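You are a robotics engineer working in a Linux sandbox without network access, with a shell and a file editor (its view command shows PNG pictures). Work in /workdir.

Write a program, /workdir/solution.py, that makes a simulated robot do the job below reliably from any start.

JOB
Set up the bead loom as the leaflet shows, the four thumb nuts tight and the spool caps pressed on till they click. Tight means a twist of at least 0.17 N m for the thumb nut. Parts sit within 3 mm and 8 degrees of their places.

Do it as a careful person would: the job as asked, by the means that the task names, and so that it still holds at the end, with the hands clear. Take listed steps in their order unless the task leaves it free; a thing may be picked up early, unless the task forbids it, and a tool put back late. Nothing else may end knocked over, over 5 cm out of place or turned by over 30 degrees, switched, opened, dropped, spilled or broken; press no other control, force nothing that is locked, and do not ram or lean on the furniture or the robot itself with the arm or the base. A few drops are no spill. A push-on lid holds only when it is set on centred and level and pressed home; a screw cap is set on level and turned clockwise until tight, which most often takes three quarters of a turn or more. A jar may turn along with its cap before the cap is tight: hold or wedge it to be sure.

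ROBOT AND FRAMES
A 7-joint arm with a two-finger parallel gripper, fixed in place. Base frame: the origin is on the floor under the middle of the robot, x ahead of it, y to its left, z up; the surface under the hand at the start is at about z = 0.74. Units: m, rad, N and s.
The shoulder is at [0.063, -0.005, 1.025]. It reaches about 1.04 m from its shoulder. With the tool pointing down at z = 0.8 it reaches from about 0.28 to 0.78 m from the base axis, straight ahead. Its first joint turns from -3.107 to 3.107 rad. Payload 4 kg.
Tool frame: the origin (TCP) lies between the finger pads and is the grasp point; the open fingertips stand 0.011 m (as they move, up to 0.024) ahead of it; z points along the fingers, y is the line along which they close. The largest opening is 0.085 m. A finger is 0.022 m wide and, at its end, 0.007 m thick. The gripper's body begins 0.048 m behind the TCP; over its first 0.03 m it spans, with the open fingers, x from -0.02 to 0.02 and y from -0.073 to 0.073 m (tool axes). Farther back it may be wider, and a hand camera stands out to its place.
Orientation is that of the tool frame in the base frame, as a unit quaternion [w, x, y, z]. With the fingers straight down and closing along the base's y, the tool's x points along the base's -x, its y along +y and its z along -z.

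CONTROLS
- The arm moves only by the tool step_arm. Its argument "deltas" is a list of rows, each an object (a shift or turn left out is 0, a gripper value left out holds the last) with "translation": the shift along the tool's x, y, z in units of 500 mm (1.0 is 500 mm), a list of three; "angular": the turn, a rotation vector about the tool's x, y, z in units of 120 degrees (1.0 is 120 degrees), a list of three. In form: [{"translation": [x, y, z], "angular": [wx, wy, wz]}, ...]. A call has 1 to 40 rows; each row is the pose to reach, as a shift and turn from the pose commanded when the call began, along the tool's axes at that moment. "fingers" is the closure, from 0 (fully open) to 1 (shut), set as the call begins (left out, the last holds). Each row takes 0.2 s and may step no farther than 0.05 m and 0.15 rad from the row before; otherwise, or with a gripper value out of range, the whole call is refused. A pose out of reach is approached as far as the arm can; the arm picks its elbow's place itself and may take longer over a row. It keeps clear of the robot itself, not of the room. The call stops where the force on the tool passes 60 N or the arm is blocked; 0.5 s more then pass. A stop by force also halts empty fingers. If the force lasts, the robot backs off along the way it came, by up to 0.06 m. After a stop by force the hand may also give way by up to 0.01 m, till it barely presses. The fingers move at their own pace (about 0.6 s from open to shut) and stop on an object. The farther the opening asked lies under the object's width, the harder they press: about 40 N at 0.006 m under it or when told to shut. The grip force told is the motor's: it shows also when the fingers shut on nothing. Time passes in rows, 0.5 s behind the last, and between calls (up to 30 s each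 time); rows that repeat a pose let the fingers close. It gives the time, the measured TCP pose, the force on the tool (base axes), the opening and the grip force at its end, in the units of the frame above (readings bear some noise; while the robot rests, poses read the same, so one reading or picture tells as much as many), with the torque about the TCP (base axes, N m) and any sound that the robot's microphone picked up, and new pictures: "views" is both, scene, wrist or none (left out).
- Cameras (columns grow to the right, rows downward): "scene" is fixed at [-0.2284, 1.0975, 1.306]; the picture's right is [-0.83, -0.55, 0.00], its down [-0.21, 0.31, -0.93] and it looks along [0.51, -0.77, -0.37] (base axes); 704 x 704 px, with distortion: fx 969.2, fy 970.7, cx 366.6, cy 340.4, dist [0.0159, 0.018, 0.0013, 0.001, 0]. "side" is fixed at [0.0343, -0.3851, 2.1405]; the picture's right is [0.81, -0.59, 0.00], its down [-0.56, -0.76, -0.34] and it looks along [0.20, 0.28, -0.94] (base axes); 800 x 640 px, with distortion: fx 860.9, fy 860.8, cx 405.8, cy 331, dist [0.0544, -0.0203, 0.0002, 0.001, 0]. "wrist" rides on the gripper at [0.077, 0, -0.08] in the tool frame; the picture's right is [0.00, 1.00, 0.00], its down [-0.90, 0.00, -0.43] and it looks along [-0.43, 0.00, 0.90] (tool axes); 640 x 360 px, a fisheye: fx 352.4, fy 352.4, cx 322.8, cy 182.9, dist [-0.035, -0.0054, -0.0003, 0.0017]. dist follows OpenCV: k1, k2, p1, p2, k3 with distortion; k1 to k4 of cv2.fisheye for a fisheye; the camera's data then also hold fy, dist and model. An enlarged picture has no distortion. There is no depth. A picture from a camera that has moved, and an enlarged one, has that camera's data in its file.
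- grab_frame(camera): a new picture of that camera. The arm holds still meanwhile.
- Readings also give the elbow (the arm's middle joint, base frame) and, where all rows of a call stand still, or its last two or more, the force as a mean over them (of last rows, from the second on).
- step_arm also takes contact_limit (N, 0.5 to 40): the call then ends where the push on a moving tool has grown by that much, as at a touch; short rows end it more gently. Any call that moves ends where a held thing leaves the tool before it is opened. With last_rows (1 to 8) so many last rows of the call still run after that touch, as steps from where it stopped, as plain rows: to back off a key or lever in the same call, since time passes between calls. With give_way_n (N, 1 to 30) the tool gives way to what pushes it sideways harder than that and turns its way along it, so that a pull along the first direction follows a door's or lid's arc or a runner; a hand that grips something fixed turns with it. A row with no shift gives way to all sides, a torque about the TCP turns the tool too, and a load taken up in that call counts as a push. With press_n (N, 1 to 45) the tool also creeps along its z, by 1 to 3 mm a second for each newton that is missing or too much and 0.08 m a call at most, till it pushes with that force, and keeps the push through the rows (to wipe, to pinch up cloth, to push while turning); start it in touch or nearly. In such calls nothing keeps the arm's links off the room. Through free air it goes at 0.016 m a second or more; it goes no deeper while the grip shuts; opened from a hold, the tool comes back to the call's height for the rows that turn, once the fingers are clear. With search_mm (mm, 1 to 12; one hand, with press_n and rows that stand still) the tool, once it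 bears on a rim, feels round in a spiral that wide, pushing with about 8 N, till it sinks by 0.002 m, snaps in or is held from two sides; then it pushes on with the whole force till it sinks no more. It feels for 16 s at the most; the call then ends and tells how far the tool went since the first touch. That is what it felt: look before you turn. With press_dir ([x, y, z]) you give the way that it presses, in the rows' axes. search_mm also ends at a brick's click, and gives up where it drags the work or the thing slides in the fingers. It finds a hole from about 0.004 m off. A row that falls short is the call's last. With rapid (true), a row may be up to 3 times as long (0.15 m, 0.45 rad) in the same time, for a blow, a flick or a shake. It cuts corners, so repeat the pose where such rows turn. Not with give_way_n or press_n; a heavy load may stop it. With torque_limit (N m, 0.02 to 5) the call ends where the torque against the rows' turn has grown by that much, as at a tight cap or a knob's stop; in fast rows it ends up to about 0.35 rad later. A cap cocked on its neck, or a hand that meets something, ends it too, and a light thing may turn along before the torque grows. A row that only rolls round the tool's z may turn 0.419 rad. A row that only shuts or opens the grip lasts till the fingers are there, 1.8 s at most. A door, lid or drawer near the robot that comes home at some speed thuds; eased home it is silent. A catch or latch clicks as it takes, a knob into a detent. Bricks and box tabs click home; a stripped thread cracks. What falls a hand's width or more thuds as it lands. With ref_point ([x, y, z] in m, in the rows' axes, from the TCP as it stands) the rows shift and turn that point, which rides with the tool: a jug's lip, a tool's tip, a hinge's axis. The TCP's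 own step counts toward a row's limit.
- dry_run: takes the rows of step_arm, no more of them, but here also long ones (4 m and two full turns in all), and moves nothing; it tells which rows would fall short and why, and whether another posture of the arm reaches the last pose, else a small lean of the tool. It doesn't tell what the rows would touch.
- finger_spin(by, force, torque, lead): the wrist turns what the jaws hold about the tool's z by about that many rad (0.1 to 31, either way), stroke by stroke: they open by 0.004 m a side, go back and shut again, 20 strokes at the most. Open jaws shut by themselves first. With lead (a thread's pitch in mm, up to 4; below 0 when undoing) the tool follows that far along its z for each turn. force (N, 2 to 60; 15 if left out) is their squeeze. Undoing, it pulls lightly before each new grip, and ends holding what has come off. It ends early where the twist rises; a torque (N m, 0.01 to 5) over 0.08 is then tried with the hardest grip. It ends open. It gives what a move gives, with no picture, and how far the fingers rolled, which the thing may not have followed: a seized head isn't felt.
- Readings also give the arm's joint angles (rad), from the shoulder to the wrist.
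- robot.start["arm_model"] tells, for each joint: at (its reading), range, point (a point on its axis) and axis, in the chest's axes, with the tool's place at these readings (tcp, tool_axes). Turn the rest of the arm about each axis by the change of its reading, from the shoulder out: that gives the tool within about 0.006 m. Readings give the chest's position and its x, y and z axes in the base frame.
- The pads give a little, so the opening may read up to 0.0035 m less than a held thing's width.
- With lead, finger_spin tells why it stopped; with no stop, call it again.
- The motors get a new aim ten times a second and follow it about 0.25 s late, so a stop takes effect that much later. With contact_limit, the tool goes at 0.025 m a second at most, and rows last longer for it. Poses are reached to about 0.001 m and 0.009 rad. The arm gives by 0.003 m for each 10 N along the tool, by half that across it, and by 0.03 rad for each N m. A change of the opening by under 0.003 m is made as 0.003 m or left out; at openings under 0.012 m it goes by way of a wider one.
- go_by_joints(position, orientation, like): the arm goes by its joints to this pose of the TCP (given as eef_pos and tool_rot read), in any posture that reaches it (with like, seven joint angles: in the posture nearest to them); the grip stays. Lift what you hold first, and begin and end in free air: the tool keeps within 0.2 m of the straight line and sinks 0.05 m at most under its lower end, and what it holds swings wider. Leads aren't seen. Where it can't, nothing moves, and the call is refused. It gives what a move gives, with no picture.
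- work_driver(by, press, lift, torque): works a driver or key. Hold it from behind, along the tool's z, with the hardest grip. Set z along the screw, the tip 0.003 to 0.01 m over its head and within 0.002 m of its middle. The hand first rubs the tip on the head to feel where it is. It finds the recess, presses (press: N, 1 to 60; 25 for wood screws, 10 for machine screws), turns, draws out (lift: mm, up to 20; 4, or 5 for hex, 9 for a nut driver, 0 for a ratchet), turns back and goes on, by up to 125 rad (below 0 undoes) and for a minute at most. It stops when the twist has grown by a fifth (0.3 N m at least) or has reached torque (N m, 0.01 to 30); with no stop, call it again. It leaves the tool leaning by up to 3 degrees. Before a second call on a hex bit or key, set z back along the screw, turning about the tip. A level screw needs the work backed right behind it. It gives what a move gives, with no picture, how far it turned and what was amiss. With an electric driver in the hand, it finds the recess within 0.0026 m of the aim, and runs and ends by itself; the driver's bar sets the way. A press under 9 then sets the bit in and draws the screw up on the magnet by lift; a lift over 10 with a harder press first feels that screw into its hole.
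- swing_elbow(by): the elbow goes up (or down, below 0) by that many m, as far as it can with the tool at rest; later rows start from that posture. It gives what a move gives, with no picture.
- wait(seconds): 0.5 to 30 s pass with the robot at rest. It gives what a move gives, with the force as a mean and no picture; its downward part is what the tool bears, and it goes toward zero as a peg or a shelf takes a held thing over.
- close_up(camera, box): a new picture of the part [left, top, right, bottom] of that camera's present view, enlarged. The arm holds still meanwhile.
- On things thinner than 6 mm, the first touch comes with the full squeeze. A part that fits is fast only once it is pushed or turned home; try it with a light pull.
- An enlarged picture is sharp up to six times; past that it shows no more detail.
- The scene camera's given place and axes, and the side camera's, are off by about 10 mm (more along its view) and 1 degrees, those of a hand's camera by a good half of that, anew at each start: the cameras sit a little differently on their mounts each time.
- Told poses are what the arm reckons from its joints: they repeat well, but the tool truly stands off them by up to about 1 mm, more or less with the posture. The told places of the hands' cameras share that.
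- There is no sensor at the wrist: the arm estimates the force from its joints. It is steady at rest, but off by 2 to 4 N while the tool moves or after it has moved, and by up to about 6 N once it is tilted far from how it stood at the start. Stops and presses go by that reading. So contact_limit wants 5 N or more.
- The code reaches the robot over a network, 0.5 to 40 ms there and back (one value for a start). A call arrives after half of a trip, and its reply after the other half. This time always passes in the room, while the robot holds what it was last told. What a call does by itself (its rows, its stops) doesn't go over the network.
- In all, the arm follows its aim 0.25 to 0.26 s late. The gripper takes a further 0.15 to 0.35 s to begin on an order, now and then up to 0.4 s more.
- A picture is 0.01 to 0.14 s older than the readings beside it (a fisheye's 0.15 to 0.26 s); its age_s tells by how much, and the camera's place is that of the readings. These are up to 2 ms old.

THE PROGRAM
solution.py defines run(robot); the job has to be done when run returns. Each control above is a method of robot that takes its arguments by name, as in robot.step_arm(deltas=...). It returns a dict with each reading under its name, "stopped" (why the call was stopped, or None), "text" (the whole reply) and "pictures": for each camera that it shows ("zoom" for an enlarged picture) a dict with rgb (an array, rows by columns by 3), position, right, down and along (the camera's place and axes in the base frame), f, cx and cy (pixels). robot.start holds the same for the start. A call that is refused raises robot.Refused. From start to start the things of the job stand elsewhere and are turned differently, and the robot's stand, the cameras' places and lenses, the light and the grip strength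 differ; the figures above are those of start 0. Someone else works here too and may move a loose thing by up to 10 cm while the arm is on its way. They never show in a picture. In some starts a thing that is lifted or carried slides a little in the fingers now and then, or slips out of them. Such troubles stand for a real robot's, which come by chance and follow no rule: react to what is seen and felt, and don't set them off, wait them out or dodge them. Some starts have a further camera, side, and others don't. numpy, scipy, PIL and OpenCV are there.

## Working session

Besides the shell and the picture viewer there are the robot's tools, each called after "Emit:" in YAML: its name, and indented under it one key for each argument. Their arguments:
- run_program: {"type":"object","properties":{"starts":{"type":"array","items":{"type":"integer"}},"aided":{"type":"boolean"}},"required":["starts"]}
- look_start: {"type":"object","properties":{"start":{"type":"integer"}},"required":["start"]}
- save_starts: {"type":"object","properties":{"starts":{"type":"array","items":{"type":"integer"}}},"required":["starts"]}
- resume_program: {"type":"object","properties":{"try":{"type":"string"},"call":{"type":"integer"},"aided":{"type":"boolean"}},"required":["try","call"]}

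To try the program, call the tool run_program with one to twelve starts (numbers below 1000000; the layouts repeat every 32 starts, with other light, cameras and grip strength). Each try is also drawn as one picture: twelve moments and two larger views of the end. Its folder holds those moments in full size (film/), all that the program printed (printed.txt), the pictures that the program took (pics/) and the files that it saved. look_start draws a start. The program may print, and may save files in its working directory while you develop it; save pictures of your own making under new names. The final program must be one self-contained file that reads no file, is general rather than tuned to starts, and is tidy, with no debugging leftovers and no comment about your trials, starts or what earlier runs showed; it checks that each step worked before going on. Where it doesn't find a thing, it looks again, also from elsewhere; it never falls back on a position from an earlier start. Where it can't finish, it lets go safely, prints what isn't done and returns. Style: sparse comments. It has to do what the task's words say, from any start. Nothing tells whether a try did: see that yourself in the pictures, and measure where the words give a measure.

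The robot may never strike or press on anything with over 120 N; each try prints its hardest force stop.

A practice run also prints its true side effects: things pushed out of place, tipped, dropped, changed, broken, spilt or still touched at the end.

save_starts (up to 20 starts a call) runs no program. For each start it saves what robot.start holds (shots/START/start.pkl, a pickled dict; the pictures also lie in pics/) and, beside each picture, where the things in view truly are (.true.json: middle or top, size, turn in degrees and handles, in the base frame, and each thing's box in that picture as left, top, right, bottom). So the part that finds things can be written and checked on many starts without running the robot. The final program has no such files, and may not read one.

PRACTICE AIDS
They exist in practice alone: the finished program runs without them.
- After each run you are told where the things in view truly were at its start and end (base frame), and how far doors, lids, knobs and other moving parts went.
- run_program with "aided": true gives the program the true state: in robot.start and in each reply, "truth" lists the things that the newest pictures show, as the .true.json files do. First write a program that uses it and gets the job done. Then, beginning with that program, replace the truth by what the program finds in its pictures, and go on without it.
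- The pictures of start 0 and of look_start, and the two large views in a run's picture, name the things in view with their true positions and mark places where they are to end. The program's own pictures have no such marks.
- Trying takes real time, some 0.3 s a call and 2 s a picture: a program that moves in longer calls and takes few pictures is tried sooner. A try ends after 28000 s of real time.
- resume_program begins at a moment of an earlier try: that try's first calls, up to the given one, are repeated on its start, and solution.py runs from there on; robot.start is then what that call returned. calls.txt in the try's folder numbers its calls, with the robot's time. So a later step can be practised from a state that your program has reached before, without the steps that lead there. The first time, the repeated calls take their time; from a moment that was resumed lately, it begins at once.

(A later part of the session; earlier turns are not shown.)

```bash
cd /workdir; cat src/35_scene.py
```

```text
# ---------------------------------------------------------------- finding the things

TABLE, NEAREST_WALL = 0.74, -0.56
CELL, CORNER, CELLS = 2 * MM, np.array([0.1, -0.8]), (500, 800)
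BIN_LOW, BIN_STEP, BIN_COUNT = np.array([-2.3, -1.2, -0.8]), np.array([0.1, 0.02, 0.03]), (33, 115, 76)
UNSEEN, PLAIN, RIM, BED = range(4)
LEAST_SUPPORT, FAIR_SUPPORT, GOOD_SUPPORT = 0.42, 0.5, 0.6


@functools.cache
def evidence_table():
    """For each ground and colour bin: how much the bin speaks for each colour against that ground (-1 to 1)."""
    bins = np.indices(BIN_COUNT).reshape(3, -1).T * BIN_STEP + BIN_LOW
    fits = np.zeros((len(bins), len(COLOURS)), np.float32)
    for k, modes in enumerate(TINTS.values()):
        for mode in modes:
            fits[:, k] = np.maximum(fits[:, k], np.exp(-0.5 * norm((bins - mode[:3]) / mode[3:]) ** 2))
    table = np.zeros((4, *fits.shape), np.float16)
    for ground, colour in ((PLAIN, 'plain'), (RIM, 'walnut'), (BED, 'wood')):
        behind = np.maximum(fits[:, 0], fits[:, COLOURS.index(colour)])
        table[ground, :, :-1] = np.log((fits[:, :-1] + 0.03) / (behind[:, None] + 0.05)) / 3
        table[ground, :, 0] = 2 * behind ** 0.25 - 1
    return table


def tones(rgb):
    logs = np.log(rgb.astype(np.float32) + 12)
    return logs @ np.array([[1 / 3, 1, 0], [1 / 3, -1, 1], [1 / 3, 0, -1]], np.float32)


def commonest_tone(views):
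    pixels = np.vstack([tones(cv2.resize(view.rgb, (64, 64), interpolation=cv2.INTER_AREA)).reshape(-1, 3) for view in views])
    pixels = pixels[pixels[:, 0] > np.median(pixels[:, 0]) - 0.5]
    counts, *ticks = np.histogram2d(pixels[:, 1], pixels[:, 2], 160, [[-0.4, 0.4]] * 2)
    peak = np.unravel_index(ndimage.gaussian_filter(counts, 2).argmax(), counts.shape)
    hue = np.array([ticks[0][peak[0]], ticks[1][peak[1]]])
    return np.median(pixels[norm(pixels[:, 1:] - hue) < 0.02], 0).astype(np.float32)


def cells_of(points):
    cells = np.rint((points[..., :2] - CORNER) / CELL).astype(np.intp)
    return np.clip(cells[..., 0], 0, CELLS[0] - 1), np.clip(cells[..., 1], 0, CELLS[1] - 1)


def stamp(image, points, value):
    """Raises the map to the value within the points' outline."""
    corners = cv2.convexHull(np.rint((points[:, 1::-1] - CORNER[::-1]) / CELL * 16).astype(np.int32))
    mask = cv2.fillConvexPoly(np.zeros(CELLS, np.uint8), corners, 1, cv2.LINE_8, 4) > 0
    image[mask] = np.maximum(image[mask], value[mask] if np.ndim(value) else value)


def overhead(views, z, image_of, fewest=1):
    """The mean over the views of something in their pixels, as a map at that height."""
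    sums = np.zeros((*CELLS, 2), np.float32)
    for view in views:
        seen = (view.ground > 0).astype(np.float32)
        sums += cv2.warpPerspective(cv2.merge([image_of(view) * seen, seen]), view.plane(CORNER, TABLE + z * MM),
                                    CELLS[::-1], flags=cv2.INTER_LINEAR | cv2.WARP_INVERSE_MAP)
    return sums[..., 0] / np.maximum(sums[..., 1], fewest)


def search_map(image, boxes, yaws):
    """For each cell, the best match of a pattern of weighted boxes (mm) over the yaws, and that yaw."""
    half = int(np.hypot(np.abs(boxes)[:, :2].max(), np.abs(boxes)[:, 2:4].max()) * MM / CELL) + 1
    offsets = (np.indices((2 * half + 1,) * 2).T.swapaxes(0, 1) - half) * CELL / MM
    best, best_yaw = np.full(CELLS, -np.inf, np.float32), np.zeros(CELLS)
    for yaw in yaws:
        x, y = np.moveaxis(offsets @ turn(EZ * yaw)[:2, :2], -1, 0)
        pattern = np.zeros(x.shape, np.float32)
        for x0, x1, y0, y1, weight in boxes:
            pattern[(x >= x0) & (x <= x1) & (y >= y0) & (y <= y1)] = weight
        match = cv2.filter2D(image, -1, pattern / pattern.clip(0).sum(), borderType=cv2.BORDER_CONSTANT)
        best_yaw[match > best] = yaw
        best = np.maximum(best, match)
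    return best, best_yaw


def peaks(match, yaws, count, apart, least):
    found, match = [], match.copy()
    while len(found) < count and match.max() > least:
        row, column = np.unravel_index(match.argmax(), CELLS)
        found.append((frame([*(CORNER + CELL * np.array([row, column])), TABLE], turn(EZ * yaws[row, column])), match.max()))
        cv2.circle(match, (int(column), int(row)), int(apart / CELL), -9.0, -1)
    return found


def about(x, y):
    return -x / 2, x / 2, -y / 2, y / 2


class Kind:
    """A sort of part: how its colour shows in maps (height, length, width), the attitudes that it can rest in,
    and the turns (in half turns) that keep its rough outline."""

    def __init__(self, name, shape, count, colour, prints, attitudes, flips=()):
        self.name, self.shape, self.count, self.prints = name, shape, count, prints
        self.colour = COLOURS.index(colour)
        self.attitudes = [turn(np.array([x, y, 0]) * DEG) for x, y in attitudes]
        self.flips = [np.eye(4)] + [frame(rot=turn(flip * np.pi)) for flip in flips]
        self.turned = not shape.boxes


UP, OVER, FLAT, ASIDE = (0, 0), (180, 0), (90, 0), (0, 90)
CHEEK = Kind('cheek', cheek_shape(), 4, 'walnut', [(40, 52, 18), (14, 60, 52)], [UP, FLAT, ASIDE], [EX, EY, EZ])
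ROLLER = Kind('roller', roller_shape(), 2, 'wood', [(16, 80, 22)], [ASIDE])
BRIDGE = Kind('bridge', bridge_shape(), 2, 'wood', [(14, 122, 18)], [UP, FLAT, ASIDE, OVER, (145, 0), (-145, 0)], [EX])
NUT = Kind('thumb nut', nut_shape(), 4, 'brass', [(15, 22, 22)], [UP, OVER, (0, 64), (0, -64), ASIDE, (0, -90)])
BLACK_SPOOL = Kind('black spool', spool_shape('black'), 1, 'black', [(17, 26, 26)], [UP, ASIDE])
WHITE_SPOOL = Kind('white spool', spool_shape('pale'), 1, 'wood', [(37, 24, 24), (15, 36, 36)], [UP, ASIDE])
CAP = Kind('spool cap', cap_shape(), 2, 'yellow', [(13, 14, 14)], [UP, ASIDE], [EX * k / 4 for k in range(1, 8)])
TEAL_TIN = Kind('teal tin', tin_shape('teal'), 1, 'teal', [(26, 32, 32)], [UP, ASIDE], [EX])
RED_TIN = Kind('red tin', tin_shape('red'), 1, 'red', [(26, 32, 32)], [UP, ASIDE], [EX])
LARGE_KINDS, SMALL_KINDS = [CHEEK, ROLLER, BRIDGE, TEAL_TIN, RED_TIN], [NUT, BLACK_SPOOL, WHITE_SPOOL, CAP]
KINDS = LARGE_KINDS + SMALL_KINDS
TWINS = {BLACK_SPOOL: WHITE_SPOOL, WHITE_SPOOL: BLACK_SPOOL, TEAL_TIN: RED_TIN, RED_TIN: TEAL_TIN}
BED_SHAPE, LEAFLET_SHAPE = bed_shape(), leaflet_shape()
ON_TABLE = looseness([0.03, 0.03, 1.5 * MM], [0.003, 0.003, 0.2])


class Thing:
    def __init__(self, kind, pose):
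        self.kind, self.shape, self.pose = kind, kind.shape, pose
        self.merit = self.colours = self.edges = self.support = 0.0

    @property
    def place(self):
        return self.pose[:3, 3]


class Held(Thing):
    """A part between the fingers; its pose is in the tool frame."""

    def __init__(self, kind, pose, width):
        super().__init__(kind, pose)
        self.width = width


class Scene:
    """Where everything is: the table's front edge, the wall, the bed, the mats, the leaflet, the loose and the fitted parts."""

    def __init__(self, views):
        self.evidence, self.random = evidence_table(), np.random.default_rng(1)
        self.tone = commonest_tone(views)
        self.grounds = np.full(CELLS, PLAIN, np.uint8)
        self.floor, self.cloth, self.clutter = np.zeros((3, *CELLS), np.float32)
        self.bed = self.leaflet = None
        self.front, self.wall, self.mats, self.loose, self.fitted = 0.0, NEAREST_WALL, [], [], []

    @property
    def things(self):
        return self.loose + [Thing(kind, self.bed @ pose) for kind, pose in self.fitted]

    def solids(self, near=None, without=None):
        things = [thing for thing in self.things if thing is not without and (near is None or norm(thing.place - near) < 0.2)]
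        return [(thing.shape, thing.pose) for thing in things] + [(BED_SHAPE, self.bed)] * (self.bed is not None)

    def on_bed(self, place, margin=5 * MM):
        return bool((np.abs(apply(inv(self.bed), place)) < BED_SHAPE.high + margin)[:2].all())

    def read(self, views, explained=()):
        """Sorts each view's pixels into colour bins and marks the ground that lies behind them."""
        for view in views:
            if view.bins is None:
                rgb = cv2.GaussianBlur(view.rgb, (0, 0), 0.8)
                tone = tones(rgb) - self.tone
                tone[rgb.min(-1) > 243] = (0.9, 0, 0)
                bins = np.rint((tone - BIN_LOW) / BIN_STEP).astype(np.int32)
                view.bins = np.ravel_multi_index(np.moveaxis(bins, -1, 0), BIN_COUNT, mode='clip').astype(np.int32)
            view.ground = cv2.warpPerspective(self.grounds, view.plane(CORNER, TABLE + 4 * MM), tuple(view.size), flags=cv2.INTER_NEAREST)
            if self.bed is not None:
                view.cover(BED_SHAPE, self.bed, BED, 2 * MM)
            if self.leaflet is not None:
                view.cover(LEAFLET_SHAPE, self.leaflet, UNSEEN)
            view.cover(view.hand, view.tool, UNSEEN, 2.5 * MM)
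            for thing in explained:
                view.cover(thing.shape, thing.pose, UNSEEN, 1.0 * MM)

    def colour_map(self, views, z, colour):
        return overhead(views, z, lambda view: self.evidence[view.ground, view.bins, colour])

    def find_table(self, views):
        self.grounds[:] = PLAIN
        self.read(views)
        plain = self.colour_map(views, 0, COLOURS.index('plain')) > 0.3
        row = 20 + int(np.argmax(np.convolve(plain[:, 150:-150].mean(1), np.repeat([1, -1], 10), 'same')[20:200]))
        gain = np.cumsum(plain[row + 4:row + 20].mean(0) - 0.5)
        first, last = np.argmin(gain[:CELLS[1] // 2]), CELLS[1] // 2 + np.argmax(gain[CELLS[1] // 2:])
        self.front = CORNER[0] + row * CELL
        self.find_wall(views, slice(max(row + 10, 100), 300))
        self.grounds[:] = UNSEEN
        self.grounds[row + 1:, first + 3:last - 3] = PLAIN

    def find_wall(self, views, rows):
        """The wall at the table's right end shows as a grey line along its foot. Else the map's end counts as one."""
        light = overhead(views, 0, lambda view: tones(view.rgb)[..., 0])[rows, :170]
        grey = ~ndimage.binary_dilation(self.colour_map(views, 4, COLOURS.index('walnut')) > 0, iterations=5)[rows, 10:160]
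        dips = np.median((np.minimum(light[:, 20:], light[:, :-20]) - light[:, 10:-10]) * grey, 0)
        self.wall = CORNER[1] + CELL * (10 + dips.argmax() * (dips.max() > 0.07))

    def find_bed(self, views):
        """The bed's rough pose, perhaps half a turn off."""
        self.bed = None
        self.read(views)
        wood = self.colour_map(views, BED_TOP, COLOURS.index('wood'))
        pattern = [(*about(370, 180), -1), (*about(340, 150), 1)]
        found = peaks(*search_map(wood, pattern, np.arange(0, np.pi, 4 * DEG)), 1, 0.1, 0.15)
        return found[0][0] if found else None

    def settle_bed(self, pose, views):
        """Calibrates the camera on the bed and tells its two long sides apart."""
        marks = apply(pose, BED_SHAPE.patches[:, :3])
        views = [view for view in views if view.inside(view.project(marks)).mean() > 0.15]
        self.read(views)
        outlines = [copy.copy(view) for view in views]
        for view in outlines:
            wood = (self.evidence[PLAIN, view.bins, COLOURS.index('wood')] > 0.1).astype(np.uint8)
            view.rgb = cv2.merge([cv2.medianBlur(60 + 100 * wood, 9)] * 3)
        pose = calibrate(bed_board(6.0, 0.0).done(), pose, outlines, [30, 30, 20, 20, 14, 14, 10, 10, 7, 7, 5, 3], ON_TABLE)
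        pose = calibrate(BED_SHAPE, pose, views, [3, 3, 2, 2, 1.5], ON_TABLE)
        pose = max((pose, pose @ frame(rot=turn(EZ * np.pi))), key=lambda p: edge_support(BED_SHAPE, p, views)[0])
        self.bed = calibrate(BED_SHAPE, frame([*pose[:2, 3], TABLE], pose[:3, :3]), views, [1.5, 1, 1, 0.6, 0.6, 0.4, 0.4], ON_TABLE)
        return edge_support(BED_SHAPE, self.bed, views)[0] > 0.45

    def follow_bed(self, poses, views, reaches):
        """Fits the bed, with what is on it, from each of the poses. True if the best fit convinces."""
        found = []
        for pose in poses:
            others = [(kind.shape, pose @ seat) for kind, seat in self.fitted] + [(thing.shape, thing.pose) for thing in self.loose]
            pose = fit(BED_SHAPE, pose, views, reaches, looseness([8 * MM, 8 * MM, MM], [0.002, 0.002, 0.05]), others)
            found.append((edge_support(BED_SHAPE, pose, views, others)[0], pose))
        support, pose = max(found, key=lambda pair: pair[0])
        if support > 0.45:
            self.bed = pose
        return support > 0.45

    def find_leaflet(self, views):
        self.leaflet = None
        self.read(views)
        light = overhead(views, 2, lambda view: np.clip(tones(view.rgb)[..., 0] - self.tone[0], -0.2, 0.4))
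        light[:int((self.front + 0.15 - CORNER[0]) / CELL)] = 0
        y = LEAFLET_WIDTH / 2
        pattern = [(-10, 10, -y - 14, y + 14, -0.85), (1, 10, -y, y, 1)]
        for pose, _ in peaks(*search_map(light, pattern, np.arange(-30, 31, 1.5) * DEG), 1, 0.1, 0.1):
            pose = pose @ frame(2 * MM * EZ, turn(EY * LEAFLET_LEAN))
            prior = looseness([0.02, 0.03, MM], [0.002, 0.05, 0.05], turn(EZ * np.arctan2(pose[1, 0], pose[0, 0])))
            self.leaflet = fit(LEAFLET_SHAPE, pose, views, [20, 20, 14, 10, 7, 4, 2, 1], prior)

    def find_mats(self, views):
        self.mats = []
        self.floor[:] = 0
        self.grounds[self.grounds == RIM] = PLAIN
        self.read(views)
        rims = np.maximum(self.colour_map(views, 7, COLOURS.index('walnut')), -0.5) + 0.5
        for width in MAT_WIDTHS:
            pattern = [(*about(MAT_LENGTH + 1, width + 1), 1), (*about(MAT_LENGTH - 10, width - 10), 0)]
            shape = mat_shape(width)
            for pose, _ in peaks(*search_map(rims, pattern, np.arange(0, np.pi, 2 * DEG)), 2, 0.2, 0.3):
                pose = fit(shape, pose, views, [4, 3, 2, 1], ON_TABLE, [(BED_SHAPE, self.bed)])
                self.mats.append((edge_support(shape, pose, views)[0], shape, pose))
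        self.mats.sort(key=lambda mat: -mat[0])
        self.mats = [(shape, pose) for k, (support, shape, pose) in enumerate(self.mats)
                     if support > 0.3 and all(norm(pose[:3, 3] - better[2][:3, 3]) > 0.15 for better in self.mats[:k])]
        for shape, pose in self.mats:
            stamp(self.floor, apply(pose, shape.hulls[0]), MAT_TOP * MM)
        inside = self.floor > 0
        rim = ndimage.binary_dilation(inside, iterations=2) & ~ndimage.binary_erosion(inside, iterations=5)
        self.grounds[rim & (self.grounds == PLAIN)] = RIM

    def find_clutter(self, views):
        """Heights for the cloth and for whatever else the models don't explain."""
        self.read(views, self.things)
        cloth = ndimage.binary_opening(self.colour_map(views, 6, COLOURS.index('cloth')) > 0.1, iterations=2)
        self.cloth = np.minimum(0.5 * CELL * ndimage.distance_transform_edt(ndimage.binary_closing(cloth, iterations=3)), 35 * MM)
        odd = ndimage.binary_opening(self.colour_map(views, 10, 0) < -0.3, np.ones((2, 2))) & (self.cloth == 0)
        self.clutter = np.maximum(self.cloth, odd * (self.floor + 6 * MM))

    def bearing(self):
        """The heights that parts rest on."""
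        heights = self.floor.copy()
        stamp(heights, apply(self.bed, BED_SHAPE.hulls[0]), BED_TOP * MM)
        return heights

    def colour_merit(self, patches, rots, places, views):
        """For many poses, the area (m^2) of the patches whose colours the pictures bear out."""
        points = patches[:, :3] @ rots.swapaxes(1, 2) + places[:, None]
        colours, merit = patches[:, 7].astype(int), np.zeros(len(rots))
        for view in views:
            facing = (unit(view.pose[:3, 3] - places)[:, None] @ rots)[:, 0] @ patches[:, 3:6].T
            which, patch = np.nonzero(facing > 0)
            pixels = view.project(points[which, patch])
            u, v = np.clip(pixels + 0.5, 0, view.size - 1).astype(np.intp).T
            evidence = self.evidence[view.ground[v, u], view.bins[v, u], colours[patch]] * view.inside(pixels)
            merit += np.bincount(which, evidence * facing[which, patch] * patches[patch, 6], len(rots))
        return merit / len(views)

    def best_pose(self, shape, rots, places, views, bearing):
        if bearing is not None:
            rims = shape.rims @ rots.swapaxes(1, 2) + places[:, None] * [1, 1, 0]
            places[:, 2] = TABLE + (bearing[cells_of(rims)] - rims[..., 2]).max(1)
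        merits = self.colour_merit(shape.patches, rots, places, views)
        return merits.max(), frame(places[merits.argmax()], rots[merits.argmax()])

    def guesses(self, kind, near, views):
        """For each attitude, the best pose by colour: level, and also leaning where the ground is uneven."""
        shape, bearing = kind.shape, self.bearing()
        shifts = np.array([(x, y, 0) for x in (-5, 0, 5) for y in (-5, 0, 5)]) * MM
        for attitude in kind.attitudes:
            yaws = [0] if kind.turned and abs(attitude[2, 2]) > 0.99 else np.arange(0, np.pi, 15 * DEG)
            rots = np.repeat([turn(EZ * yaw) @ attitude for yaw in yaws], len(shifts), 0)
            merit, pose = self.best_pose(shape, rots, near + np.tile(shifts, (len(yaws), 1)), views, bearing)
            for lean in (0, min(14 * DEG, 5 * MM / shape.radius)):
                under = cells_of(apply(pose, shape.rims) + 0.6 * shifts[:, None])
                if merit < -0.1 * shape.radius ** 2 or (lean and not np.ptp(bearing[under] + self.cloth[under])):
                    break
                for scatter in (1.0, 1.0, 0.8, 0.6, 0.5, 0.4, 0.3, 0.2) if lean else (1.0, 0.6, 0.4):
                    noise = self.random.normal(size=(40, 6)) * scatter * (np.arange(40) > 0)[:, None]
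                    rots = Rotation.from_rotvec(noise[:, 3:] * [lean, lean, 6 * DEG]).as_matrix() @ pose[:3, :3]
                    floor = None if lean and scatter < 0.7 else bearing
                    merit, pose = self.best_pose(shape, rots, pose[:3, 3] + noise[:, :3] * 2.5 * MM, views, floor)
                yield merit, pose, not lean

    def weighed(self, kind, pose, views, others):
        thing = Thing(kind, pose)
        thing.support, length = edge_support(kind.shape, pose, views, others)
        thing.colours = self.colour_merit(kind.shape.face, pose[None, :3, :3], pose[None, :3, 3], views)[0]
        thing.edges = (thing.support - 0.4) * length / len(views)
        thing.merit = thing.colours + 6 * MM * thing.edges
        return thing

    def refined(self, kind, pose, level, views, others):
        prior = looseness([4 * MM, 4 * MM, 0.5 * MM], [0.005, 0.005, 0.2]) if level else looseness(3 * MM, 0.2)
        rough = fit(kind.shape, pose, views, [3, 2.5, 2, 1.5], prior, others)
        for flip in kind.flips:
            yield self.weighed(kind, fit(kind.shape, rough @ flip, views, [1.5, 1, 0.7, 0.5], prior, others, pose @ flip), views, others)

    def vetted(self, thing, views):
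        """The thing, or None where its twin of another colour explains the pictures better."""
        if thing is None or thing.kind not in TWINS:
            return thing
        views = views_of(thing.place, views, len(views))
        own, twin = (self.colour_merit(kind.shape.face, thing.pose[None, :3, :3], thing.place[None], views)[0]
                     for kind in (thing.kind, TWINS[thing.kind]))
        return thing if own >= twin else None

    def recognise(self, kind, near, views, others, hint=None):
        """The thing of that kind that best explains the pictures near a place, or None."""
        close = views_of(near, views)
        if not close:
            return None
        guesses = list(self.guesses(kind, near, close))
        least = 0.6 * max([0.0] + [merit for merit, _, _ in guesses])
        starts = [(pose, level) for merit, pose, level in guesses if merit > least] + [(hint, False)] * (hint is not None)
        return self.vetted(best_of(thing for pose, level in starts for thing in self.refined(kind, pose, level, close, others)), views)

    def confirm(self, kind, poses, views, others):
        """The thing of that kind that lies at one of the poses, perhaps turned over, or None."""
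        close, prior, things = views_of(poses[0][:3, 3], views), looseness(2 * MM, 0.05), []
        for pose, flip in itertools.product(poses if close else [], kind.flips):
            pose = fit(kind.shape, pose @ flip, close, [2, 1.5, 1, 0.7, 0.5, 0.4], prior, others)
            things.append(self.weighed(kind, pose, close, others))
        things = [thing for thing in things if thing.support > LEAST_SUPPORT]
        return self.vetted(max(things, key=lambda thing: thing.merit, default=None), views)

    def missing(self, kind):
        return kind.count - sum(thing.kind is kind for thing in self.things)

    def seeds(self, kind, views, count):
        for z, length, width in kind.prints:
            colours = overhead(views, z, lambda view: self.evidence[view.ground, view.bins, kind.colour].clip(0))
            pattern = [(*about(length + 12, width + 12), -0.4), (*about(length, width), 1)]
            matches = search_map(colours, pattern, np.arange(0, np.pi, np.pi if length == width else 12 * DEG))
            for seed, match in peaks(*matches, count, min(kind.shape.radius + 5 * MM, 35 * MM), max(0.02, 0.2 * matches[0].max())):
                yield seed[:3, 3] + min(z, 20) * MM * EZ

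    def candidates(self, kind, views, without=None):
        for near in self.seeds(kind, views, self.missing(kind) + 1):
            thing = self.recognise(kind, near, views, self.solids(near, without))
            if thing:
                yield thing

    def find_parts(self, views):
        """Takes the best explanations first, till each kind has its number."""
        for kinds in (LARGE_KINDS, LARGE_KINDS, SMALL_KINDS, SMALL_KINDS, KINDS):
            kinds = [kind for kind in kinds if self.missing(kind)]
            if kinds:
                self.read(views, self.things)
                candidates = [thing for kind in kinds for thing in self.candidates(kind, views)]
                for thing in sorted(candidates, key=lambda thing: -thing.merit):
                    if self.missing(thing.kind) and not any(overlap(thing, other) for other in self.things):
                        self.loose.append(thing)


def views_of(place, views, most=6):
    views = [view for view in views if view.inside(view.project(place), 8)]
    views = [view for view in views if not view.hidden(place[None], []).any()]
    return sorted(views, key=lambda view: norm(view.pose[:3, 3] - place) / view.f)[:most]


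def plausible(thing):
    colours = thing.colours / thing.shape.radius ** 2
    return (thing.support > 0.4 and colours > 0.08) or (thing.support > 0.55 and colours > -0.1)


def best_of(things):
    thing = max(things, key=lambda thing: thing.merit, default=None)
    return thing if thing and plausible(thing) else None


def gap_between(a, b):
    return norm(apply(a.pose, a.shape.rims)[:, None] - apply(b.pose, b.shape.rims)).min()


def share_inside(thing, shape, pose):
    return shape.holds(apply(inv(pose) @ thing.pose, 0.8 * thing.shape.patches[:, :3])).mean()


def overlap(a, b):
    near = norm(a.place - b.place) < a.shape.radius + b.shape.radius
    return near and max(share_inside(a, b.shape, b.pose), share_inside(b, a.shape, a.pose)) > 0.08
```

```bash
cd /workdir; cat src/40_arm.py src/50_space.py
```

```text
# ---------------------------------------------------------------- the arm

ROW_SHIFT, ROW_TURN, ROW_ROLL = 0.046, 0.14, 0.4
FULL_OPENING = 0.085
TWIST_STEP, MOST_LEAD = 0.025, 35 * MM


def pointing(yaw, pitch=0.0):
    """The tool points down, its camera toward yaw; a positive pitch lifts the camera."""
    return turn(EZ * yaw) @ np.diag([1.0, -1.0, -1.0]) @ turn(EY * pitch)


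class Kinematics:
    def __init__(self, start):
        model = start['arm_model']
        chest = frame(start['chest position'], np.array(start['chest axes'], float).T)
        self.zero = np.array(model['at'], float)
        self.limits = np.array(model['range'], float) + [0.008, -0.008]
        self.points = apply(chest, model['point'])
        self.axes = unit(np.array(model['axis'], float) @ chest[:3, :3].T)
        self.home = tool_pose(start)
        self.shoulder = np.r_[self.points[0, :2], self.points[1, 2]]
        self.upper, self.fore = norm(self.points[3] - self.points[1]), norm(self.points[5] - self.points[3])
        self.hand = norm(self.home[:3, 3] - self.points[5])

    def forward(self, joints):
        rot, shift, points, axes = np.eye(3), np.zeros(3), [], []
        for point, axis, change in zip(self.points, self.axes, joints - self.zero):
            points.append(rot @ point + shift)
            axes.append(rot @ axis)
            rot = rot @ turn(axis * change)
            shift = points[-1] - rot @ point
        return frame(shift, rot) @ self.home, np.array(points), np.array(axes)

    def follow(self, joints, goal, rounds=3):
        """The joints after the least change that brings the tool to the goal, and what is left to go."""
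        for _ in range(rounds):
            pose, points, axes = self.forward(joints)
            left = np.r_[goal[:3, 3] - pose[:3, 3], 0.3 * cv2.Rodrigues(goal[:3, :3] @ pose[:3, :3].T)[0][:, 0]]
            if norm(left) < 3e-4:
                break
            jacobian = np.c_[np.cross(axes, pose[:3, 3] - points), 0.3 * axes].T
            for _ in range(2):
                change = jacobian.T @ np.linalg.solve(jacobian @ jacobian.T + 1e-4 * np.eye(6), left)
                free = (joints + change > self.limits[:, 0]) & (joints + change < self.limits[:, 1])
                if free.all():
                    break
                jacobian = jacobian * free
            joints = np.clip(joints + change / max(1, np.abs(change).max() / 0.3), *self.limits.T)
        return joints, norm(left)

    def trace(self, joints, poses):
        """The joints at the end of a path, or None where the arm can't follow it."""
        for pose in poses:
            joints, left = self.follow(joints, pose, 6)
            if left > 2e-3:
                return None
        return joints

    def postures(self, poses):
        """Rough joints with the elbow straight up, and how far (rad) they stay from their ends."""
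        x, z = poses[..., :3, 0], poses[..., :3, 2]
        wrist = poses[..., :3, 3] - self.hand * z - self.shoulder
        azimuth, level = np.arctan2(wrist[..., 1], wrist[..., 0]), norm(wrist[..., :2])
        cosine = (norm(wrist) ** 2 - self.upper ** 2 - self.fore ** 2) / (2 * self.upper * self.fore)
        bend = np.arccos(np.clip(cosine, -1, 1))
        rise = np.arctan2(wrist[..., 2], level) - np.arctan2(self.upper * np.sin(bend), self.fore + self.upper * np.cos(bend))
        out = np.stack([np.cos(azimuth), np.sin(azimuth), 0 * azimuth], -1)
        fore = out * np.cos(rise)[..., None] + EZ * np.sin(rise)[..., None]
        left = np.cross(EZ, out)
        under = np.cross(left, fore)
        roll = np.arctan2((z * left).sum(-1), (z * under).sum(-1))
        flex = np.arccos(np.clip((z * fore).sum(-1), -1, 1))
        flipped = np.abs(roll) > 2.0
        roll, flex = np.where(flipped, wrap(roll + np.pi), roll), np.where(flipped, -flex, flex)
        hinge = left * np.cos(roll)[..., None] - under * np.sin(roll)[..., None]
        spin = np.arctan2((x * hinge).sum(-1), (x * np.cross(z, hinge)).sum(-1))
        joints = np.stack([azimuth, np.pi / 2 - rise - bend, 0 * bend, bend, -roll, flex, spin], -1)
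        room = np.minimum(joints - self.limits[:, 0], self.limits[:, 1] - joints) - 0.03
        room[..., 3] = np.minimum(3 * (self.limits[3, 1] - bend), 0.6 * (bend - 0.3))
        return joints, np.minimum(room.min(-1), 5 * (level - 0.17))

    def coordinates(self, pose):
        """Radius, azimuth, height, lean (two) and yaw: paths straight in these suit the arm."""
        off = pose[:2, 3] - self.shoulder[:2]
        azimuth = np.arctan2(off[1], off[0])
        rot = turn(-EZ * azimuth) @ pose[:3, :3]
        lean = swing(-EZ, rot[:, 2])
        x = lean.T @ rot[:, 0]
        return np.array([norm(off), azimuth, pose[2, 3], *turn_of(lean)[:2], np.arctan2(x[1], x[0])])

    def poses_at(self, stops):
        radius, azimuth, z, lean_x, lean_y, yaw = np.transpose(stops)
        about, leans = turns(EZ, azimuth), Rotation.from_rotvec(np.c_[lean_x, lean_y, 0 * z]).as_matrix()
        places = about[..., 0] * radius[:, None] + self.shoulder * [1, 1, 0] + z[:, None] * EZ
        return frames(places, about @ leans @ turns(EZ, yaw) @ pointing(0))

    def paced(self, stops, share=1.0):
        """Coordinates along a chain of them, as far apart as that share of the longest row."""
        stops = resampled(stops, np.arange(len(stops)), 12 * (len(stops) - 1))
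        poses = self.poses_at(stops)
        shifts = norm(np.diff(poses[:, :3, 3], axis=0))
        angles = np.sqrt((np.diff(poses[:, :3, :3], axis=0) ** 2).sum((1, 2)) / 2)
        times = np.r_[0, np.cumsum(np.maximum(shifts / ROW_SHIFT, angles / ROW_TURN) + 1e-9)]
        return resampled(stops, times, int(times[-1] / share) + 1)

    def rows_along(self, stops, share=1.0):
        return self.poses_at(self.paced(stops, share)[1:])


def tool_pose(reading):
    w, x, y, z = reading['tool_rot']
    return frame(reading['eef_pos'], Rotation.from_quat([x, y, z, w]).as_matrix())


def yaw_of(pose):
    return np.arctan2(pose[1, 0], pose[0, 0])


def row_of(shift, rot):
    return dict(translation=(np.asarray(shift) / 0.5).tolist(), angular=(np.asarray(rot) / (120 * DEG)).tolist())


def closure(opening):
    return float(np.clip(1 - opening / FULL_OPENING, 0, 1))


def straight(start, goal, step=ROW_SHIFT):
    twist = twist_between(start, goal)
    count = max(1, int(np.ceil(max(norm(twist[:3]) / step, norm(twist[3:]) / ROW_TURN))))
    return [nudged(start, twist * k / count) for k in range(1, count + 1)]


class Arm:
    """Moves the tool and takes pictures. watch is called after each move. eye is the camera's true pose in the
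    tool frame."""

    def __init__(self, robot, watch):
        self.robot, self.watch = robot, watch
        self.reading = robot.start
        self.kinematics = Kinematics(robot.start)
        self.aim = self.tool
        self.lens = robot.start['pictures']['wrist']
        self.mounts = [inv(self.tool) @ told_camera(self.lens)]
        self.fix = np.eye(4)
        self.still, self.clicks, self.lead = True, 0, 0.0

    @property
    def tool(self):
        return tool_pose(self.reading)

    @property
    def joints(self):
        return np.array(self.reading['joint angles'], float)

    @property
    def opening(self):
        return self.reading['opening']

    @property
    def force(self):
        return np.array(self.reading['contact_force'], float)

    @property
    def eye(self):
        mean = np.mean(self.mounts, 0)
        u, _, v = np.linalg.svd(mean[:3, :3])
        return frame(mean[:3, 3], u @ v) @ self.fix

    def call(self, name, **arguments):
        self.reading = getattr(self.robot, name)(**arguments)
        self.aim, self.still = self.tool, False
        self.clicks += any(word in self.reading['text'] for word in ('click', 'snap'))
        self.watch()
        return self.reading

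    def follow(self, poses, settle=0, **options):
        """Runs the tool through the poses. True if it got to the last one."""
        poses = list(poses) + [poses[-1]] * settle
        while poses:
            back = inv(self.aim)
            steps = [back @ pose for pose in poses[:40]]
            count = next((k for k, s in enumerate(steps) if np.trace(s[:3, :3]) < -0.7 or norm(s[:3, 3]) > 0.48), len(steps))
            reply = self.call('step_arm', deltas=[row_of(s[:3, 3], turn_of(s[:3, :3])) for s in steps[:count]], **options)
            left = twist_between(self.tool, poses[count - 1])
            if reply['stopped'] or norm(left[:3]) > 5 * MM or norm(left[3:]) > 0.035 or 'out of reach' in reply['text']:
                return False
            self.aim, poses = poses[count - 1], poses[count:]
        self.still = settle > 1
        return True

    def line(self, goal, step=ROW_SHIFT, settle=0, **options):
        return self.follow(straight(self.aim, goal, step), settle, **options)

    def roll(self, by, sink=0.0, **options):
        """Rolls the tool quickly about its axis, clockwise as it looks. Tells how far it got."""
        count, start = int(abs(by) / ROW_ROLL) + 1, self.tool
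        shares = np.arange(1, count + 1) / count
        self.call('step_arm', deltas=[row_of(share * sink * EZ, share * by * EZ) for share in shares], **options)
        return by / 2 + wrap(yaw_of(inv(start) @ self.tool) - by / 2)

    def twist(self, steps, push=None):
        """Rolls on in small steps, in free air or under a push, and gives the torque against each step."""
        rows = [row_of(0 * EZ, TWIST_STEP * EZ)]
        replies = [self.call('step_arm', deltas=rows) if push is None else self.bear(push, TWIST_STEP, 0.5) for _ in range(steps)]
        return [reply['wrist_torque'][2] for reply in replies]

    def bear(self, push, roll=0.0, gain=1.0):
        """One step toward feeling that force with the tool upright. The arm gives, so the aim has to lead it."""
        start = self.tool
        shift = gain * np.clip((self.force - push) * [0.13, 0.13, 0.27], -5, 5) * MM
        shift[2] = max(shift[2], self.lead - MOST_LEAD)
        tilt, back = gain * turn_of(swing(start[:3, 2], -EZ)), start[:3, :3].T
        reply = self.call('step_arm', deltas=[row_of(back @ shift, back @ tilt + roll * EZ)])
        self.lead = 0.0 if reply['stopped'] else self.lead - shift[2] + (self.tool - start)[2, 3]
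        return reply

    def bear_down(self, push, lowest, until_click=False):
        """Builds up that push. False if the tool sinks below that height instead."""
        clicks = self.clicks
        for _ in range(24):
            self.bear(push)
            if self.tool[2, 3] < lowest:
                return False
            if self.force[2] > push[2] - 2.5 or self.lead > MOST_LEAD - MM or (until_click and self.clicks > clicks):
                break
        return True

    def ease_off(self, idle):
        top = self.tool[2, 3] + 8 * MM
        for _ in range(24):
            self.bear(idle - 20 * EZ)
            if self.tool[2, 3] > top:
                break
        self.rest()
        self.lead = 0.0

    def unwind(self, goal):
        """Goes to the goal by the joints, so that the arm stands with its elbow up."""
        x, y, z, w = Rotation.from_matrix(goal[:3, :3]).as_quat()
        like = np.clip(self.kinematics.postures(goal)[0], *self.kinematics.limits.T)
        try:
            self.call('go_by_joints', position=goal[:3, 3].tolist(), orientation=[w, x, y, z], like=like.tolist())
        except self.robot.Refused:
            self.call('swing_elbow', by=0.3)

    def ends(self, goal):
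        """The coordinates of here and of the goal, such that the last joint stays within its range between them."""
        ends = [self.kinematics.coordinates(pose) for pose in (self.aim, goal)]
        for end, spin in zip(ends, (self.joints[6], self.kinematics.postures(goal)[0][6])):
            end[5] = spin + wrap(end[5] - spin)
        return ends

    def glide(self, goal):
        return self.follow(self.kinematics.rows_along(self.ends(goal)), 2)

    def rest(self):
        if not self.still:
            self.follow([self.aim], 2)
        self.aim = self.tool

    def place_exactly(self, goal, within=0.3 * MM):
        for _ in range(3):
            self.rest()
            left = twist_between(self.tool, goal)
            if (norm(left[:3]) < within and norm(left[3:]) < 0.007) or not self.line(goal, 0.02, settle=2):
                return

    def set_opening(self, opening):
        self.follow([self.aim], 2, fingers=closure(opening))

    def pixels_of(self, points, tool=None):
        """Where points fall in the hand camera's fisheye picture."""
        local = apply(inv((self.tool if tool is None else tool) @ self.eye), points)
        theta = np.arctan2(norm(local[..., :2]), local[..., 2])
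        bent = theta * (1 + sum(k * theta ** (2 * n + 2) for n, k in enumerate(self.lens['dist'][:4])))
        return unit(local[..., :2]) * (self.lens['f'] * bent)[..., None] + [self.lens['cx'], self.lens['cy']]

    def look(self, points, load=()):
        """An enlarged picture that holds the points, as far as they are in view."""
        self.rest()
        size = np.array(self.lens['rgb'].shape[1::-1])
        pixels = np.clip(self.pixels_of(points), 0, size)
        half = np.minimum(np.maximum(np.ptp(pixels, axis=0) / 2, 45), size / 2)
        middle = np.clip((pixels.min(0) + pixels.max(0)) / 2, half, size - half)
        box = np.clip(np.r_[middle - half, middle + half], 0, np.tile(size, 2))
        return self.close_up(box.round().tolist(), load)

    def close_up(self, box, load=()):
        picture = self.robot.close_up(camera='wrist', box=box)['pictures']['zoom']
        view = View(picture, self)
        view.hand, view.load = hand_shape(self.opening), list(load)
        if len(self.mounts) < 16:
            self.mounts.append(inv(self.tool) @ view.told)
        return view

    def viewpoint(self, target, distance, yaw, slant):
        """The tool pose from which the camera, on the yaw side, sees the target that far off the vertical."""
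        sight = self.eye[:3, :3] @ unit(np.array([0, -0.12, 1.0]))
        rot = pointing(yaw, np.arctan2(-sight[0], sight[2]) - slant)
        return frame(target - rot @ (sight * distance + self.eye[:3, 3]), rot)


# ---------------------------------------------------------------- room for the hand

LEVELS = np.r_[0:14, 14:60:2, 60:124:4, 124:340:12] * MM
WALL_ROOM = 35 * MM


def hand_points(opening):
    """Points of the hand and wrist in the tool frame, each with the room that it needs."""
    gap, tip = opening / 2 / MM, finger_tip(opening) / MM
    knuckle = 64 + 0.24 * gap
    halves = [((-11, -5.5, 0, 5.5, 11), (gap, gap + 7), tip - np.array([0, 5, 11, 18, 26]), [1.2]),
              ((-7.5, 0, 7.5), [gap + 13.5], tip - np.array([6, 12, 20, 30]), [1.2]),
              ((-14, 0, 14), (gap + 6, gap + 19), (tip - 37, tip - 48), [3]),
              ((-14, 0, 14), (gap + 26, gap + 33), (tip - 42, tip - 55), [3]),
              ((-19, 19), (6, gap / 2 + 11, gap + 16), (tip - 42, tip - 55), [3]),
              ((-11, 11), (knuckle - 14, knuckle), (tip - 60, tip - 75, -72, -94), [5]),
              ((-20, 20), (7, 24, 42), (-48, -65, -82, -100), [6]),
              ((69.5, 81.5, 93.5), [12], (-86, -101, -116), [7]),
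              ((40, 55), [10], (-110, -125), [8]),
              ((-54, -38), (5, 16), (-83, -101, -119), [7]),
              ((55, 76), (11, 28, 44), (-141, -165), [9])]
    points = np.array([point for half in halves for point in itertools.product(*half)], float)
    rings = [(r * np.cos(a), r * np.sin(a), z, 12) for a in np.arange(8) * np.pi / 4
             for r, z in zip([37] * 6 + [50] * 2, (-102, -125, -150, -180, -215, -250, -285, -330))]
    return np.vstack([points, points * [1, -1, 1, 1], rings]) * MM


class Space:
    """For each height, how far each cell lies from the nearest thing that stands higher. In a hollow space the
    room under raised things counts as free."""

    def __init__(self, scene, without=None, hollow=False):
        heights = np.maximum(scene.floor, scene.clutter)
        roofs, sinks = np.zeros(CELLS, np.float32), np.full(CELLS, -1, np.float32)
        for shape, pose in scene.solids(without=without):
            for hull in shape.hulls:
                points = apply(pose, hull) - TABLE * EZ
                aloft = hollow and points[:, 2].min() > 45 * MM
                stamp(roofs if aloft else heights, points, points[:, 2].max())
                if aloft:
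                    stamp(sinks, points, 9 * MM - points[:, 2].min())
        if scene.leaflet is not None:
            board, normal = apply(scene.leaflet, LEAFLET_SHAPE.hulls[0]), scene.leaflet[:3, 0]
            cells = np.moveaxis(np.indices(CELLS), 0, -1) * CELL + CORNER
            slope = ((cells - scene.leaflet[:2, 3]) @ normal[:2] + 4 * MM) / -normal[2]
            top = board[:, 2].max() - TABLE + 10 * MM
            stamp(heights, np.vstack([board, board + 0.15 * normal]), np.minimum(slope + 2 * MM, top))
        heights[:, :round((scene.wall + WALL_ROOM - CORNER[1]) / CELL)] = 1.0
        self.gaps = np.zeros((len(LEVELS), *CELLS), np.uint8)
        for gaps, level in zip(self.gaps, LEVELS):
            free = (heights <= level + 0.2 * MM) & ((roofs <= level) | (level < -sinks))
            gaps[:] = np.minimum(cv2.distanceTransform(np.uint8(free), cv2.DIST_L2, 5), 63) * 4

    def gap(self, points):
        level = np.searchsorted(LEVELS, points[..., 2] - TABLE, 'right') - 1
        return self.gaps[(level.clip(0), *cells_of(points))] * (level >= 0) * (CELL / 4)

    def room(self, tools, points, under=0.0):
        """For each tool pose, the least room to spare beside the points, were they that much lower."""
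        rooms, lowered = np.zeros(len(tools)), tools[:, :3, 3] - np.reshape(under, (-1, 1)) * EZ
        for some in np.array_split(np.arange(len(tools)), len(tools) // 100 + 1):
            places = points[:, :3] @ tools[some, :3, :3].swapaxes(1, 2) + lowered[some, None]
            places[..., 2] -= points[:, 3]
            rooms[some] = (self.gap(places) - points[:, 3]).min(1)
        return rooms
```

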